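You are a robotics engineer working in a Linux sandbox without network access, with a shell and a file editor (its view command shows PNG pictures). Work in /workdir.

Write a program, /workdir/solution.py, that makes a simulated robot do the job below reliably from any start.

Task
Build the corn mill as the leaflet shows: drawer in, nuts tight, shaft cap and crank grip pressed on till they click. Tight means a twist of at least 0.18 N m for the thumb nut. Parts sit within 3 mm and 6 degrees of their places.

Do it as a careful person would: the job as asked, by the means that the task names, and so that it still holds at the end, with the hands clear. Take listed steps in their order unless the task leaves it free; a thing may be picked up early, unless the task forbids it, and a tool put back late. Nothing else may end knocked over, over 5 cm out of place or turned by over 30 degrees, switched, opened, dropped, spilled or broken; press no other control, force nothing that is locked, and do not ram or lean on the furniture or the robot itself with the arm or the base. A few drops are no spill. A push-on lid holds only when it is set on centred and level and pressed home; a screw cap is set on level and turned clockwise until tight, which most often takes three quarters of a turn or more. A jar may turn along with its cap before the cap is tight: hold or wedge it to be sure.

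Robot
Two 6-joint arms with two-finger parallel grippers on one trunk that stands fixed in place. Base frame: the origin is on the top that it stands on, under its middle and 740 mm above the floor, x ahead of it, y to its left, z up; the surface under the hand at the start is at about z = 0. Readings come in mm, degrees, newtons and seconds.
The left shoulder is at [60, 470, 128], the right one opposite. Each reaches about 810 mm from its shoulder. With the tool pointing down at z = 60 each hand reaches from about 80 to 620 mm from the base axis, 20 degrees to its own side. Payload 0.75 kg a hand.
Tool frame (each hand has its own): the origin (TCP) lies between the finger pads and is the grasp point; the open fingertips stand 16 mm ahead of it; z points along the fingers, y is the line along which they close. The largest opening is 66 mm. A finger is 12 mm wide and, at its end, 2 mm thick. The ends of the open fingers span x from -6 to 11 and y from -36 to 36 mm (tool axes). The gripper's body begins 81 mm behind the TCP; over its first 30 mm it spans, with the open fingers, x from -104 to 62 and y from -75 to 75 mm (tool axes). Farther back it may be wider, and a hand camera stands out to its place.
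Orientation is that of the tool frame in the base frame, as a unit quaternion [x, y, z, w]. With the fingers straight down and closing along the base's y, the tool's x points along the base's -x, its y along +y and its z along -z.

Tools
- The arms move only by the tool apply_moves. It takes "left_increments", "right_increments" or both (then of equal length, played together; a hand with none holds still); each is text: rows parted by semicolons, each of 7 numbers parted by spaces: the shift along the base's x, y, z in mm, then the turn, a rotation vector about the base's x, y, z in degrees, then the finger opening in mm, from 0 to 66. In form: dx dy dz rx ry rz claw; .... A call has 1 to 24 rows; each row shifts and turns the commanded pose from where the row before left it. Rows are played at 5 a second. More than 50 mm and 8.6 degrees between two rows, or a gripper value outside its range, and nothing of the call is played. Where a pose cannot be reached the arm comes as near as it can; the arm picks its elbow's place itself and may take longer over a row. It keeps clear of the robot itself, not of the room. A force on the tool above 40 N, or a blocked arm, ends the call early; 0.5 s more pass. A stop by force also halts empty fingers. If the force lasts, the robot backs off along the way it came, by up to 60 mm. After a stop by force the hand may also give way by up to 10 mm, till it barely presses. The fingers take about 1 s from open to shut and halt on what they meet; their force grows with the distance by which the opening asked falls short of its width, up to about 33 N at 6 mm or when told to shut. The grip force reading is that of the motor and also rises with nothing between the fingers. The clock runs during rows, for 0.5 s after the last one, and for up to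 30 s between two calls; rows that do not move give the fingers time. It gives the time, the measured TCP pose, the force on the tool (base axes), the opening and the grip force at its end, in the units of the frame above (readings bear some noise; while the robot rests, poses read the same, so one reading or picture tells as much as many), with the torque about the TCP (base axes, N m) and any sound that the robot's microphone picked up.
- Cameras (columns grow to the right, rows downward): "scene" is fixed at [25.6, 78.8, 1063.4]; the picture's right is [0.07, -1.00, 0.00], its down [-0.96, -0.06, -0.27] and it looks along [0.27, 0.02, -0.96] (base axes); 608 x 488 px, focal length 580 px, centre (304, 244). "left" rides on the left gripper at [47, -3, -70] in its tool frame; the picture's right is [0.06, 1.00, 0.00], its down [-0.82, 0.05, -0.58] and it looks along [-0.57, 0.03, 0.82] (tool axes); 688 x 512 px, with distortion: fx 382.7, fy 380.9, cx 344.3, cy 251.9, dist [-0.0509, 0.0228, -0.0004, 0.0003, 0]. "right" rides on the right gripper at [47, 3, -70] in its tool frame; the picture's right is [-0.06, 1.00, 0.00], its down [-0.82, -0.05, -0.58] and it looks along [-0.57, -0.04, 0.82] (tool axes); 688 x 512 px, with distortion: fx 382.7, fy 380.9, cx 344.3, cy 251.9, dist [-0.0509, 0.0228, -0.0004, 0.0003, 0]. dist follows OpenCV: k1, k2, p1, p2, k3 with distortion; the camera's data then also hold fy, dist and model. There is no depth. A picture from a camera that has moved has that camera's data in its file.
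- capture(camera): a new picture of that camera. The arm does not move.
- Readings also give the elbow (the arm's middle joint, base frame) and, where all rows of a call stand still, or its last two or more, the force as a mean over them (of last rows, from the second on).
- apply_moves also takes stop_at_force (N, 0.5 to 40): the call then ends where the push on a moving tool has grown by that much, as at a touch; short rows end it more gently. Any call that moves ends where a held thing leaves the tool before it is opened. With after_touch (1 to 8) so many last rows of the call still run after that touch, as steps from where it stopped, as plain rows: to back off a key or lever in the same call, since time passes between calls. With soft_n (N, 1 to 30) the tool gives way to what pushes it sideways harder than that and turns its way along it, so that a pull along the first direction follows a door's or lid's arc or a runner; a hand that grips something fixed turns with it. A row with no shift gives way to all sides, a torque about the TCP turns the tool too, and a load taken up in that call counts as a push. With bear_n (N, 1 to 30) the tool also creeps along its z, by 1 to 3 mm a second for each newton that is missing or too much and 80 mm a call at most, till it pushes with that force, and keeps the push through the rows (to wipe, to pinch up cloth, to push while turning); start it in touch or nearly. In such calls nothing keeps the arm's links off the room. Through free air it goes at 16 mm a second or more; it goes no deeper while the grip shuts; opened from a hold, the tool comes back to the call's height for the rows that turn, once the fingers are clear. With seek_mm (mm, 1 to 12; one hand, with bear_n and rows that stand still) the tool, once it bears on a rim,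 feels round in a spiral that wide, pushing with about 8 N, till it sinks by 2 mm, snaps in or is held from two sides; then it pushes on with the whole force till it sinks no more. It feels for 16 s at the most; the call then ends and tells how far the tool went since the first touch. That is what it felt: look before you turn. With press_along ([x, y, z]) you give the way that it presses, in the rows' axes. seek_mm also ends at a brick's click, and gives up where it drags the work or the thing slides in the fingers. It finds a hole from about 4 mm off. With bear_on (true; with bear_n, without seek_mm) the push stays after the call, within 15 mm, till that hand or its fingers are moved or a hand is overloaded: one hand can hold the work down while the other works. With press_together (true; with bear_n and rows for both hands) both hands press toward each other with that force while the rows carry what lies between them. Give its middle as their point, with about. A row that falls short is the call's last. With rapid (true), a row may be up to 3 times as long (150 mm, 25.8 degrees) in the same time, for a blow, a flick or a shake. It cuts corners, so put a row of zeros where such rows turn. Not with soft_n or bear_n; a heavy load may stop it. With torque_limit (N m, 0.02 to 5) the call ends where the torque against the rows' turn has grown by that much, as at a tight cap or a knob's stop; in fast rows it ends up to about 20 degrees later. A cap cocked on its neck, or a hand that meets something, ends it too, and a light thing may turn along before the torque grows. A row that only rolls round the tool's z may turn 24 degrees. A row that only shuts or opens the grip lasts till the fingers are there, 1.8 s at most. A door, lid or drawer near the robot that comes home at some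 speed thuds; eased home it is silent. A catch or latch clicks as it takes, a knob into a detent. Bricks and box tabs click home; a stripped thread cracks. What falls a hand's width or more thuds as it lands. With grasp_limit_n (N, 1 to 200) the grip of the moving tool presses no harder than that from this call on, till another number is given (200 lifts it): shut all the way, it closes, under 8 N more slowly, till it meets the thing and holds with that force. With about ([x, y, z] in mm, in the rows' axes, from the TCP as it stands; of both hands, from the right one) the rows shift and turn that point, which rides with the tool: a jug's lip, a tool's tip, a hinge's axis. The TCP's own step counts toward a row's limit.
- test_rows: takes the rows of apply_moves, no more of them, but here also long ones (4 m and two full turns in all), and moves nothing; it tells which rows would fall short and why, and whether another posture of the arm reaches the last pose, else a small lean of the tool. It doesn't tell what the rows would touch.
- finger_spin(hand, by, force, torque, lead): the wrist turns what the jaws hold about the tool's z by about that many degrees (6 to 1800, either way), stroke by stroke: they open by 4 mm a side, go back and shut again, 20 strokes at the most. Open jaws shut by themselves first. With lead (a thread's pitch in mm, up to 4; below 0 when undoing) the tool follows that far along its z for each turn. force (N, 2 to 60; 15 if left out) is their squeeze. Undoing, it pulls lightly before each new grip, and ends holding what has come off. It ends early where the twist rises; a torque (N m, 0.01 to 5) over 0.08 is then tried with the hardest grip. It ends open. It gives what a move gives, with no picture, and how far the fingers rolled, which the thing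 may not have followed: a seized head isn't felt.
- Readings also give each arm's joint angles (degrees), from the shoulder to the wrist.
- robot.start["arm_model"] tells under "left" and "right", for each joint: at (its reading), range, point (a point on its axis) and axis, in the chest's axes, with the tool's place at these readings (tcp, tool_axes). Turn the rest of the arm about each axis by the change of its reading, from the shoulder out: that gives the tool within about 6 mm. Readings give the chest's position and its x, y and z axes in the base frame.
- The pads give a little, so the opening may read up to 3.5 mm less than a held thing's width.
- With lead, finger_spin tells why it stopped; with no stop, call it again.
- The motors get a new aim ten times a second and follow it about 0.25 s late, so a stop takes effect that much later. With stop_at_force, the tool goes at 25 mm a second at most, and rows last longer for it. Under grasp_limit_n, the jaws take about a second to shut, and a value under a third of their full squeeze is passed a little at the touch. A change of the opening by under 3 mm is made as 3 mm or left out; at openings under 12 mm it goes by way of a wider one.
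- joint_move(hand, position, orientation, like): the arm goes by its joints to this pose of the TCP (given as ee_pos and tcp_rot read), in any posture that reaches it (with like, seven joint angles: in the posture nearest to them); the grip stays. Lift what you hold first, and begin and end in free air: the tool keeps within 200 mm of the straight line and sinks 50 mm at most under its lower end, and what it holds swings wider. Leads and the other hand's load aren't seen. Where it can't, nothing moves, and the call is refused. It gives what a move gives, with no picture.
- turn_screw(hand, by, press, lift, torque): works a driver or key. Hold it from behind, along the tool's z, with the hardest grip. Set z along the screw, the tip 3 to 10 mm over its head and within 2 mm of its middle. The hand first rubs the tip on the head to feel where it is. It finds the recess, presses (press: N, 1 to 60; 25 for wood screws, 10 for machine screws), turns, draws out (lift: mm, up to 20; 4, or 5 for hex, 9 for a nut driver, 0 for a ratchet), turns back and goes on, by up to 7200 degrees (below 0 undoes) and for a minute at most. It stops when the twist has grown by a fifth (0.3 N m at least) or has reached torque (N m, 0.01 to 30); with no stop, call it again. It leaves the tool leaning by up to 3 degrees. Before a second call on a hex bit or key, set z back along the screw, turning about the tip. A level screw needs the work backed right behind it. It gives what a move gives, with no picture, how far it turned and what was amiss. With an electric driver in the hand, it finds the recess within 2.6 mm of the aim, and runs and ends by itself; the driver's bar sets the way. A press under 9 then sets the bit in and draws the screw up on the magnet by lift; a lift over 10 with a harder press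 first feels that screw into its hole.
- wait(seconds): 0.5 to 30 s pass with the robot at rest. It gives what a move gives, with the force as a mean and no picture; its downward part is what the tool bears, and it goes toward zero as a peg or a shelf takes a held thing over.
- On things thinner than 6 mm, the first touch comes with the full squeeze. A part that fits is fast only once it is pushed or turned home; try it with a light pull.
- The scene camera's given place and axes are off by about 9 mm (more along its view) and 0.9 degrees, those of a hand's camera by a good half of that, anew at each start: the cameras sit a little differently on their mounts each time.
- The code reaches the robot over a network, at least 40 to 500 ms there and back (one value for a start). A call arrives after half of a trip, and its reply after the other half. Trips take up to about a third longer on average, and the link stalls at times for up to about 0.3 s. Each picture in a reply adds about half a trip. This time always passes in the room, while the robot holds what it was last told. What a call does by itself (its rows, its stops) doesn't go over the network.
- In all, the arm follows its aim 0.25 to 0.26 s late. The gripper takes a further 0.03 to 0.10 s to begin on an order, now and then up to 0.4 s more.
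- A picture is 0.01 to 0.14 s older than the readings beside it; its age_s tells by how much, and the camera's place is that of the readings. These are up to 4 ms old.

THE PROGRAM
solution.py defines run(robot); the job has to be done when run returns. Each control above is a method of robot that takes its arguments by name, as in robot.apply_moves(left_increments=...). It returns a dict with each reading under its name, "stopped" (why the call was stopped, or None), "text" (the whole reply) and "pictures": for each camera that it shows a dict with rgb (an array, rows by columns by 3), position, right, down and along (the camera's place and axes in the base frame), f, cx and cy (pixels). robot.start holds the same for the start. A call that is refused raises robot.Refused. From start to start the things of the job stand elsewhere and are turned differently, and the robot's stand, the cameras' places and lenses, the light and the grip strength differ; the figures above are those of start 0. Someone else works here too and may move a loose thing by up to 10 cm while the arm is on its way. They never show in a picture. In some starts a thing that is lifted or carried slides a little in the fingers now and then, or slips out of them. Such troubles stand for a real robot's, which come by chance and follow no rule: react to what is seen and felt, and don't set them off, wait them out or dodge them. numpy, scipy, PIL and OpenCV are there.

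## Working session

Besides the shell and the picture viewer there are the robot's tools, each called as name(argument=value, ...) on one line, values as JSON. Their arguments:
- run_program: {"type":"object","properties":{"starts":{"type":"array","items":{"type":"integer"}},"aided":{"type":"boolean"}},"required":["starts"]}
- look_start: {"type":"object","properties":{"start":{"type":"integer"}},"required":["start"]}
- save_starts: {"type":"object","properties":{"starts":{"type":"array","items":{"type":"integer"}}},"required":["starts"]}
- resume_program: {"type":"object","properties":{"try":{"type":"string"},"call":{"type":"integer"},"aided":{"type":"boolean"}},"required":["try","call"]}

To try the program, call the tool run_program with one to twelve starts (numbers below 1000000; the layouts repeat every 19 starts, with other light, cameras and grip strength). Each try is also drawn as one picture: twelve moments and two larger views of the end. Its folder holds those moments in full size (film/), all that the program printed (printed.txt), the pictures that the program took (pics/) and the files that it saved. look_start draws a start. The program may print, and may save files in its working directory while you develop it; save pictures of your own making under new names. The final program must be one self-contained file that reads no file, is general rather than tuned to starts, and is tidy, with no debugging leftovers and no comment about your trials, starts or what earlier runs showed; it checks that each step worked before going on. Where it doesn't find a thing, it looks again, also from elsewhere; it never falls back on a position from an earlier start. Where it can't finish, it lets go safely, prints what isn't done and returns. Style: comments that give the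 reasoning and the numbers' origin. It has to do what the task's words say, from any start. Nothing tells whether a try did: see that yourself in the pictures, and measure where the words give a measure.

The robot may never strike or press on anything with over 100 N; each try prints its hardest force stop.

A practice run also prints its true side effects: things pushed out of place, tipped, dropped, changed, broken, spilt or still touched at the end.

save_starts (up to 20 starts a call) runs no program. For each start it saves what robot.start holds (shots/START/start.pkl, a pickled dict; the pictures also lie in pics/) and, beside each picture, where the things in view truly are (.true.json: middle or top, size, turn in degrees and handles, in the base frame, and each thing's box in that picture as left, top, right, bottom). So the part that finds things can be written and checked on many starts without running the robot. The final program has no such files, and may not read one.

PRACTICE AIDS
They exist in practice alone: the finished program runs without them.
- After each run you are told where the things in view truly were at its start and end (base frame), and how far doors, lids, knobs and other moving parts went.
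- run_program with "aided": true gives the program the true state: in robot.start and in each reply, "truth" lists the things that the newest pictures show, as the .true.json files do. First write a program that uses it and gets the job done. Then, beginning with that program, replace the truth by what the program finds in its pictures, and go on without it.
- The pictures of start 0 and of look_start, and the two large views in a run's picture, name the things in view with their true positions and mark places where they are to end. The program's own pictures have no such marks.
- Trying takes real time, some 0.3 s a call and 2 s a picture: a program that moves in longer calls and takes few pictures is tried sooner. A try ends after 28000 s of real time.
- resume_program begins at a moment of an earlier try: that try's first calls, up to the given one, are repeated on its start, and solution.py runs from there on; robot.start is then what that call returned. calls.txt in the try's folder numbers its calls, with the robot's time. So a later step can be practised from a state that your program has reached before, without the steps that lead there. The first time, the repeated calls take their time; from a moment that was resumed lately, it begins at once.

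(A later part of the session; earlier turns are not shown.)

```bash
cd /workdir && wc -l src/*.py dev/*.py && ls runs | tail -20
```

```text
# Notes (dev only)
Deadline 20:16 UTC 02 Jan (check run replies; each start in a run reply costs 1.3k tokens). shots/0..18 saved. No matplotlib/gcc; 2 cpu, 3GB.
    87 src/10_geom.py
   160 src/20_solids.py
   230 src/30_view.py
    96 src/40_parts.py
   205 src/50_arm.py
    99 src/55_room.py
   108 src/60_survey.py
   123 src/70_bench.py
   148 src/72_look.py
   223 src/75_find.py
   121 src/78_hands.py
   117 src/79_stand.py
   279 src/80_job.py
    35 dev/all.py
     9 dev/blind.py
    30 dev/body.py
    27 dev/body2.py
    15 dev/dbg.py
    88 dev/devlib.py
    26 dev/devsol.py
    37 dev/fake.py
    36 dev/h.py
    26 dev/kfit.py
    28 dev/kin.py
    20 dev/lag.py
    91 dev/lib.py
    24 dev/map.py
    15 dev/mont.py
    37 dev/parts.py
     7 dev/sounds.py
     2 dev/steps.py
     8 dev/sv.py
    28 dev/tf.py
  2585 total
021_start2
022_start2
023_start19
023_start20
023_start21
023_start22
023_start23
023_start24
023_start25
023_start26
023_start27
023_start28
024_start29
024_start30
024_start31
024_start32
024_start33
024_start34
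024_start35
024_start36
```

```bash
cd /workdir && cat src/10_geom.py src/20_solids.py src/30_view.py
```

```text
import functools
import itertools

import cv2
import numpy as np
from scipy.spatial.transform import Rotation

# ------------------------------------------------------------------------------------------ poses
# Lengths are in mm and angles in degrees. A pose is a 4 x 4 matrix.

UP = np.array([0.0, 0.0, 1.0])


def pose(rot=None, at=(0, 0, 0)):
    T = np.eye(4)
    if rot is not None:
        T[:3, :3] = rot
    T[:3, 3] = at
    return T


def turn(rotvec):
    return Rotation.from_rotvec(np.asarray(rotvec, float), degrees=True).as_matrix()


def rotvec(rot):
    return Rotation.from_matrix(rot[:3, :3]).as_rotvec(degrees=True)


def upright(x, y, z=0.0, yaw=0.0):
    return pose(turn([0, 0, yaw]), (x, y, z))


def inverse(T):
    return pose(T[:3, :3].T, -T[:3, :3].T @ T[:3, 3])


def carry(T, points):
    return np.asarray(points, float) @ T[:3, :3].T + T[:3, 3]


def shifted(T, by):
    return pose(T[:3, :3], T[:3, 3] + np.asarray(by, float))


def nudged(T, step, about=None):
    """T shifted by step[:3] and turned by step[3:] about a point (its origin if none is given)."""
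    about = T[:3, 3] if about is None else about
    rot = turn(step[3:])
    return pose(rot @ T[:3, :3], rot @ (T[:3, 3] - about) + about + step[:3])


def gap(A, B):
    """The step that takes pose B to pose A."""
    return np.r_[A[:3, 3] - B[:3, 3], rotvec(A[:3, :3] @ B[:3, :3].T)]


def unit(v):
    v = np.asarray(v, float)
    return v / (np.linalg.norm(v, axis=-1, keepdims=True) + 1e-12)


def wrap(angle, period=360.0):
    return (angle + period / 2) % period - period / 2


def bearing(v):
    return float(np.degrees(np.arctan2(v[1], v[0])))


def heading(angle):
    return np.array([np.cos(np.radians(angle)), np.sin(np.radians(angle)), 0.0])


def yaw_of(T):
    return bearing(T[:3, 0])


def lean_of(T):
    return float(np.degrees(np.arccos(np.clip(T[2, 2], -1, 1))))


def swing(a, b):
    """The shortest rotation vector that takes direction a to direction b."""
    a, b = unit(a), unit(b)
    return unit(np.cross(a, b)) * np.degrees(np.arccos(np.clip(a @ b, -1, 1)))


# ----------------------------------------------------------------------------------------- solids
# Each solid tells which edges it shows to an eye (points, their directions, how much they count)
# and which rays it blocks.

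def spread(length, step, least=2):
    n = max(least, int(length / step + 0.37))
    return (np.arange(n) + 0.5) / n


class Lathe:
    """A turned solid. Its profile of (radius, height[, crease]) runs from the bottom round the
    outside to the top. A corner counts where it forms the outline, and elsewhere as much as its
    crease value says; one with a negative value never counts."""

    def __init__(self, profile, place=None, weight=1.0):
        self.rz = np.array([p[:2] for p in profile], float)
        self.crease = [p[2] if len(p) > 2 else 0.0 for p in profile]
        self.place = np.eye(4) if place is None else place
        self.weight = weight
        run = unit(np.diff(self.rz, axis=0))
        self.normal = np.c_[run[:, 1], -run[:, 0]]

    def edges(self, eye, step):
        eye = carry(inverse(self.place), eye)
        far, side = np.hypot(eye[0], eye[1]), np.arctan2(eye[1], eye[0])
        out = []
        for k, (r, z) in enumerate(self.rz):
            if r <= 0 or self.crease[k] < 0:
                continue
            a = 2 * np.pi * spread(2 * np.pi * r, step, 16)
            faces = [n[0] * (far * np.cos(a - side) - r) + n[1] * (eye[2] - z) > 0
                     for n in self.normal[[max(k - 1, 0), min(k, len(self.normal) - 1)]]]
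            w = np.where(faces[0] != faces[1], 1.0, np.where(faces[0], self.crease[k], 0.0))
            out.append(np.c_[r * np.cos(a), r * np.sin(a), z + 0 * a, -np.sin(a), np.cos(a), 0 * a, w])
        for (r0, z0), (r1, z1), n in zip(self.rz, self.rz[1:], self.normal):
            cosine = (n[0] * r0 + n[1] * (z0 - eye[2])) / (n[0] * far + 1e-9)
            if n[0] > 0.2 and abs(cosine) < 1 and z1 - z0 > 2:
                s = spread(np.hypot(r1 - r0, z1 - z0), step)[:, None]
                for a in side + np.arccos(cosine) * np.array([-1, 1]):
                    p, q = (np.array([r * np.cos(a), r * np.sin(a), z]) for r, z in ((r0, z0), (r1, z1)))
                    out.append(np.c_[p + s * (q - p), np.tile(unit(q - p), (len(s), 1)), np.ones(len(s))])
        out = np.vstack(out)
        return carry(self.place, out[:, :3]), out[:, 3:6] @ self.place[:3, :3].T, out[:, 6] * self.weight

    def blocks(self, points, rays):
        p = carry(inverse(self.place), points)[:, :, None]
        d = (rays @ self.place[:3, :3])[:, :, None]
        # The walls are sunk a little, so that a ray that grazes them passes.
        r0, z0 = (self.rz[:-1] - 0.05 * self.normal).T
        r1, z1 = (self.rz[1:] - 0.05 * self.normal).T
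        z1 = np.where(np.abs(z1 - z0) < 1e-3, z0 + 1e-3, z1)
        slope = (r1 - r0) / (z1 - z0)
        here, grows = r0 + slope * (p[:, 2] - z0), slope * d[:, 2]
        a = d[:, 0] ** 2 + d[:, 1] ** 2 - grows ** 2
        b = p[:, 0] * d[:, 0] + p[:, 1] * d[:, 1] - here * grows
        c = p[:, 0] ** 2 + p[:, 1] ** 2 - here ** 2
        root = b * b - a * c
        hit = np.zeros(len(points), bool)
        for sign in (-1, 1):
            t = (-b + sign * np.sqrt(np.abs(root))) / (a + 1e-12)
            along = (p[:, 2] + t * d[:, 2] - z0) / (z1 - z0)
            hit |= ((root > 0) & (t > 0.4) & (along >= 0) & (along <= 1)).any(axis=1)
        return hit


class Prism:
    """An upright solid over a convex, anticlockwise outline. crease says how much its edges count
    where they do not form the outline; bevel is the radius to which they are rounded."""

    def __init__(self, outline, low, high, crease=0.0, bevel=0.0, place=None, weight=1.0, foot=1.0):
        ring = np.array(outline, float)
        n = len(ring)
        run = unit(np.roll(ring, -1, axis=0) - ring)
        self.normal = np.vstack([np.c_[run[:, 1], -run[:, 0], np.zeros(n)], -UP, UP])
        self.reach = np.r_[(self.normal[:n, :2] * ring).sum(axis=1), -low, high]
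        self.lines = []
        for k in range(n):
            a, b = ring[k], ring[(k + 1) % n]
            self.lines += [(np.r_[a, low], np.r_[b, low], k, n, foot),
                           (np.r_[a, high], np.r_[b, high], k, n + 1, 1.0),
                           (np.r_[a, low], np.r_[a, high], k, (k - 1) % n, 1.0)]
        self.crease, self.bevel, self.weight = crease, bevel, weight
        self.place = np.eye(4) if place is None else place

    def edges(self, eye, step):
        eye = carry(inverse(self.place), eye)
        facing = self.normal @ eye > self.reach
        out = [np.zeros((0, 7))]
        for a, b, f, g, w in self.lines:
            if not (facing[f] or facing[g]):
                continue
            along, corner = unit(b - a), self.normal[f] + self.normal[g]
            bulge = unit(corner)
            if facing[f] != facing[g]:
                bulge = unit(np.cross(along, eye - a))
                bulge *= np.sign(bulge @ corner)
            else:
                w = w * self.crease
            inset = self.bevel * (bulge - corner / (1 + self.normal[f] @ self.normal[g]))
            s = spread(np.linalg.norm(b - a), step)[:, None]
            out.append(np.c_[a + inset + s * (b - a), np.tile(along, (len(s), 1)), np.full(len(s), w)])
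        out = np.vstack(out)
        return carry(self.place, out[:, :3]), out[:, 3:6] @ self.place[:3, :3].T, out[:, 6] * self.weight

    def blocks(self, points, rays):
        room = self.reach - 0.05 - 0.3 * self.bevel - carry(inverse(self.place), points) @ self.normal.T
        speed = rays @ self.place[:3, :3] @ self.normal.T
        t = room / np.where(np.abs(speed) < 1e-9, 1e-9, speed)
        enters = np.where(speed < 0, t, -np.inf).max(axis=1)
        leaves = np.where(speed >= 0, t, np.inf).min(axis=1)
        return leaves > np.maximum(enters, 0.4) + 2 * self.bevel


def box(x0, x1, y0, y1, z0, z1, **kw):
    return Prism([(x0, y0), (x1, y0), (x1, y1), (x0, y1)], z0, z1, **kw)


class Line:
    """A line on a surface, such as the rim of a hole. It shows from the side that `side` points to."""

    def __init__(self, points, side=UP, weight=1.0):
        self.points, self.side, self.weight = np.array(points, float), np.array(side, float), weight

    def edges(self, eye, step):
        runs = np.diff(self.points, axis=0)
        far = np.r_[0, np.cumsum(np.linalg.norm(runs, axis=1))]
        s = spread(far[-1], step, 12) * far[-1]
        k = np.searchsorted(far, s) - 1
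        p = self.points[k] + unit(runs[k]) * (s - far[k])[:, None]
        return p, unit(runs[k]), self.weight * ((eye - p) @ self.side > 0)

    def blocks(self, points, rays):
        return np.zeros(len(points), bool)


def circle(x, y, z, radius, corners=48, start=0.0):
    a = np.radians(start + np.arange(corners + 1) * 360.0 / corners)
    return np.c_[x + radius * np.cos(a), y + radius * np.sin(a), z + 0 * a]


class Shape:
    """A rigid set of solids. Another shape can be one of them, at a given place."""

    def __init__(self, solids, place=None, weight=1.0):
        self.solids, self.weight = list(solids), weight
        self.place = np.eye(4) if place is None else place

    def at(self, place, weight=1.0):
        return Shape([self], place, weight)

    def edges(self, eye, step):
        eye = carry(inverse(self.place), eye)
        p, t, w = (np.concatenate(part) for part in zip(*(s.edges(eye, step) for s in self.solids)))
        return carry(self.place, p), t @ self.place[:3, :3].T, w * self.weight

    def blocks(self, points, rays):
        points, rays = carry(inverse(self.place), points), rays @ self.place[:3, :3]
        return np.any([s.blocks(points, rays) for s in self.solids], axis=0)


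# --------------------------------------------------------------------------------------- pictures

class View:
    """A picture with its camera. `hidden` marks what the robot's own fingers cover."""

    def __init__(self, picture, place=None):
        self.rgb = np.asarray(picture["rgb"])[:, :, :3].astype(np.float32)
        self.focal = np.array([picture["f"], picture.get("fy", picture["f"])], float)
        self.centre = np.array([picture["cx"], picture["cy"]], float) - 0.5
        self.dist = np.array(picture.get("dist", [0] * 5), float)
        if place is None:
            u, _, v = np.linalg.svd(np.column_stack([picture[k] for k in ("right", "down", "along")]))
            place = pose(u @ v, picture["position"])
        self.place = place
        self.hidden = np.zeros(self.rgb.shape[:2], bool)
        self.smooth = cv2.GaussianBlur(self.rgb, (0, 0), 0.6)
        self.slants = {}

    @property
    def eye(self):
        return self.place[:3, 3]

    def project(self, points):
        p = (points - self.eye) @ self.place[:3, :3]
        x, y = (p[..., k] / np.maximum(p[..., 2], 1.0) for k in (0, 1))
        k1, k2, p1, p2, k3 = self.dist
        r = np.minimum(x * x + y * y, 2.0)
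        grow = 1 + r * (k1 + r * (k2 + r * k3))
        return np.stack([x * grow + 2 * p1 * x * y + p2 * (r + 2 * x * x),
                         y * grow + p1 * (r + 2 * y * y) + 2 * p2 * x * y], axis=-1) * self.focal + self.centre

    def rays(self, pixels):
        flat = (np.asarray(pixels, float).reshape(-1, 1, 2) - self.centre) / self.focal
        flat = cv2.undistortPoints(flat, np.eye(3), self.dist)[:, 0]
        return unit(np.c_[flat, np.ones(len(flat))] @ self.place[:3, :3].T)

    def on_level(self, pixels, z):
        rays = self.rays(pixels)
        return self.eye + rays * ((z - self.eye[2]) / np.minimum(rays[:, 2], -1e-3))[:, None]

    def shows(self, pixels, margin=4):
        (h, w), u, v = self.hidden.shape, pixels[..., 0], pixels[..., 1]
        return (u >= margin) & (u < w - margin) & (v >= margin) & (v < h - margin) & ~self.read(self.hidden, pixels)

    def slant(self, blur):
        """Per pixel, the direction of the edge there (as cosine and sine of twice its angle), of
        length 1 at a clear edge whatever the light, and near 0 in grain and soft shadow."""
        if blur not in self.slants:
            log = cv2.GaussianBlur(np.log(self.rgb + 14), (0, 0), 0.9)
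            gx, gy = (cv2.Scharr(log, cv2.CV_32F, *d, scale=1 / 32) for d in ((1, 0), (0, 1)))
            power = (gx * gx + gy * gy).sum(axis=2) + 0.055 ** 2
            both = np.dstack([(gx * gx - gy * gy).sum(axis=2), (2 * gx * gy).sum(axis=2)]) / power[..., None]
            self.slants[blur] = cv2.GaussianBlur(both, (0, 0), blur) if blur else both
        return self.slants[blur]

    def tint(self):
        """Per pixel ln(red / green), ln(blue / green) and ln(green). The camera's colour cast, and
        half of its exposure, are taken out by bringing the table's wood to one colour."""
        red, green, blue = np.moveaxis(np.log(self.smooth + 4), 2, 0)
        tint = np.dstack([red - green, blue - green, green])
        wood = (np.abs(red - blue - 0.88) < 0.3) & (green > 4.3)
        if wood.mean() > 0.08:
            tint -= ((np.median(tint[wood], axis=0) - (0.35, -0.47, 4.9)) * (1, 1, 0.5)).astype(np.float32)
        return tint

    def coloured(self, colour):
        least, most = np.array(colour, float).T
        return cv2.inRange(self.tint, least, most) > 0

    def read(self, image, pixels):
        u, v = np.rint(pixels[..., 0]).astype(int), np.rint(pixels[..., 1]).astype(int)
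        return image[np.clip(v, 0, image.shape[0] - 1), np.clip(u, 0, image.shape[1] - 1)]

    def cover(self, shape, place):
        """The pixels within a shape's convex outline."""
        points = self.outline(shape, place, (), 8.0, False)[0]
        points = carry(place, points)
        points = points[unit(points - self.eye) @ self.place[:3, 2] > 0.55]
        mask = np.zeros(self.hidden.shape, np.uint8)
        if len(points) > 2:
            cv2.fillConvexPoly(mask, cv2.convexHull(np.rint(self.project(points)).astype(np.int32)), 1)
        return mask > 0

    def pixels_of(self, shape, place):
        """Some hundred of the pixels that a shape fills."""
        v, u = np.nonzero(self.cover(shape, place) & ~self.hidden)
        pixels = np.c_[u, v][::1 + len(u) // 400]
        if not len(pixels):
            return pixels
        return pixels[shape.at(place).blocks(np.tile(self.eye, (len(pixels), 1)), self.rays(pixels))]

    def outline(self, shape, place, behind=(), spacing=5.0, framed=True):
        """The edges of a shape that this picture should show: points, directions and weights."""
        eye = carry(inverse(place), self.eye)
        points, runs, weights = shape.edges(eye, spacing * np.linalg.norm(eye) / self.focal[0])
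        keep = (weights > 0) & (self.shows(self.project(carry(place, points))) | (not framed))
        points, runs, weights = points[keep], runs[keep], weights[keep]
        keep = ~shape.blocks(points, unit(eye - points))
        world = carry(place, points)
        for other in behind:
            keep &= ~other.blocks(world, unit(self.eye - world))
        return points[keep], runs[keep], weights[keep]

    def trace(self, points, runs):
        """Pixels of edge points, the edges' normals there, and how many pixels a mm of edge takes."""
        pixels = self.project(points)
        along = (self.project(points + 0.1 * runs) - pixels) * 10
        return pixels, unit(along)[..., ::-1] * (1, -1), np.linalg.norm(along, axis=-1)

    def edges_near(self, pixels, normals, reach):
        """How far along each normal the best edge lies, and its contrast (0 where there is none)."""
        s = np.arange(-reach - 1.0, reach + 1.25, 0.5)
        line = pixels[:, None] + s[:, None] * normals[:, None]
        across = normals[:, None, ::-1] * (1, -1)
        colour = sum(cv2.remap(self.smooth, (line + k * across).astype(np.float32), None, cv2.INTER_LINEAR)
                     for k in (-1.5, 0, 1.5)) / 3
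        change = np.linalg.norm(colour[:, 2:] - colour[:, :-2], axis=2)
        contrast = (change / (np.linalg.norm(colour[:, 1:-1], axis=2) + 40))[:, 1:-1]
        before, here, after = change[:, :-2], change[:, 1:-1], change[:, 2:]
        peaks = (here >= before) & (here > after) & self.shows(line[:, 2:-2], 1)
        merit = peaks * np.sqrt(contrast) * np.exp(-0.5 * (s[2:-2] / (0.6 * reach)) ** 2)
        k = np.arange(len(pixels)), merit.argmax(axis=1)
        fine = 0.25 * (before[k] - after[k]) / np.minimum(before[k] - 2 * here[k] + after[k], -1e-6)
        return s[2:-2][k[1]] + np.clip(fine, -0.25, 0.25), contrast[k] * peaks[k]

    def agreement(self, points, runs, weights, blur=1.5, least=0.5):
        """How well edges lie on the picture's; points and runs may hold many trial places at once."""
        pixels, normals, _ = self.trace(points, runs)
        seen = self.shows(pixels) * weights
        slant, (nx, ny) = self.read(self.slant(blur), pixels), np.moveaxis(normals, -1, 0)
        match = slant[..., 0] * (nx * nx - ny * ny) + slant[..., 1] * 2 * nx * ny
        return (match * seen).sum(axis=-1) / np.maximum(seen.sum(axis=-1), least * weights.sum() + 1e-9)


class Fit:
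    """A shape's pose as found in pictures, the share of its edges that were there, how many
    edge points that was, and what they tell about the pose (an inverse covariance)."""

    def __init__(self, place, share=0.0, count=0, known=None):
        self.place, self.share, self.count, self.known = place, share, count, known


def fit(views, shape, guess, doubt, behind=(), reaches=(8, 5, 3, 2, 2), start=None, spacing=4.0, size_doubt=0.0):
    """Move a shape till its edges lie on those of the pictures. doubt is how far the guess may be
    off: along x, y, z and about them, or a whole covariance."""
    doubt = np.asarray(doubt, float)
    prior = np.linalg.inv(doubt) if doubt.ndim == 2 else np.diag(doubt ** -2)
    result = Fit(guess if start is None else start)
    for reach in reaches:
        found = []
        for view in views:
            points, runs, weights = view.outline(shape, result.place, behind, spacing)
            if len(points) < 4:
                continue
            pixels, normals, size = view.trace(carry(result.place, points), runs @ result.place[:3, :3].T)
            offset, contrast = view.edges_near(pixels, normals, reach)
            # An edge seen nearly end on has its points crowded together.
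            weights = weights * np.minimum(size / (np.median(size) + 1e-9), 1)
            found.append((view, points, pixels + offset[:, None] * normals, normals, weights,
                          np.clip((contrast - 0.02) / 0.06, 0, 1)))
        if not found:
            return Fit(result.place)
        weights, clear = (np.concatenate([f[k] for f in found]) for k in (4, 5))

        def misses(place):
            return np.concatenate([((v.project(carry(place, p)) - at) * n).sum(axis=1) for v, p, at, n, _, _ in found])

        place = result.place
        for _ in range(3):
            miss = misses(place)
            slope = np.column_stack([(misses(nudged(place, 0.02 * e)) - miss) / 0.02 for e in np.eye(6)])
            # Neighbouring edge points err alike, so each counts as good to 1.5 pixels only.
            trust = weights * clear / (1 + (miss / (0.3 * reach)) ** 2) ** 2 / 1.5 ** 2
            known, pull = slope.T @ (slope * trust[:, None]), slope.T @ (trust * miss)
            if len(views) == 1:
                # A thing that is a little smaller than its shape would seem farther away.
                farther = np.r_[(place[:3, 3] - views[0].eye) * size_doubt, 0, 0, 0]
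                taken = np.outer(known @ farther, farther) / (1 + farther @ known @ farther)
                known, pull = known - taken @ known, pull - taken @ pull
            step = np.linalg.solve(known + prior, -pull - prior @ gap(place, guess))
            place = nudged(place, step)
        met = weights * (clear > 0.3) * (np.abs(misses(place)) < 1.1)
        result = Fit(place, met.sum() / (weights.sum() + 1e-9), int(met.sum()), known)
    return result


def slide(view, shape, guess, reach, behind=(), yaws=(0,), blur=1.5):
    """The best place for a shape within `reach` mm across the line of sight, and its agreement."""
    sight = guess[:3, 3] - view.eye
    step = 1.3 * blur * np.linalg.norm(sight) / view.focal[0]
    a = unit(np.cross(sight, view.place[:3, 1]))
    grid = np.arange(-int(reach / step), int(reach / step) + 1) * step
    shifts = (grid[:, None, None] * a + grid[None, :, None] * unit(np.cross(sight, a))).reshape(-1, 3)
    best = (guess, -1.0)
    for yaw in yaws:
        place = nudged(guess, np.array([0, 0, 0, 0, 0, yaw], float))
        points, runs, weights = view.outline(shape, place, behind, 7.0)
        if len(points) < 6:
            continue
        score = view.agreement(carry(place, points) + shifts[:, None], runs @ place[:3, :3].T, weights, blur, 0.8)
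        k = (score * (1 - 0.12 * (shifts ** 2).sum(axis=1) / reach ** 2)).argmax()
        if score[k] > best[1]:
            best = (shifted(place, shifts[k]), float(score[k]))
    return best


def fingers(width):
    """The edges of the two fingers that a hand camera sees against the room (tool frame)."""
    lines = []
    for side in (-1, 1):
        def spot(x, y, z):
            return x, side * (y + width / 2), z
        lines += [Line([spot(8.8, -0.1, 16), spot(-1.1, -0.1, 16)], (1, 0, -1)),
                  Line([spot(-1.1, -0.1, 16), spot(-18.0, 4.64, -30.3)], (1, 0, -1)),
                  Line([spot(8.8, 1.9, 16), spot(16.1, 17.8, -20.3)], (1, 0, -1))]
    return Shape(lines)


def hide_fingers(view, tool, width):
    rim = np.array([(8.8, -0.1, 16), (8.8, 1.9, 16), (16.1, 17.8, -20.3), (22.4, 19, -40), (24, 50, -40)])
    back = np.array([(-28, 7.5, -58), (-18.0, 4.64, -30.3), (-1.1, -0.1, 16)])
    mask = np.zeros(view.hidden.shape, np.uint8)
    for side in (-1, 1):
        a, b = (view.project(carry(tool, (p + (0, width / 2, 0)) * (1, side, 1))) for p in (rim, back))
        corners = [(344 + side * 2000, a[-1, 1]), (344 + side * 2000, 2000), (b[0, 0], 2000)]
        cv2.fillPoly(mask, [np.rint(np.vstack([a, corners, b])).astype(np.int32)], 1)
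    view.hidden = cv2.dilate(mask, np.ones((7, 7), np.uint8)) > 0
```

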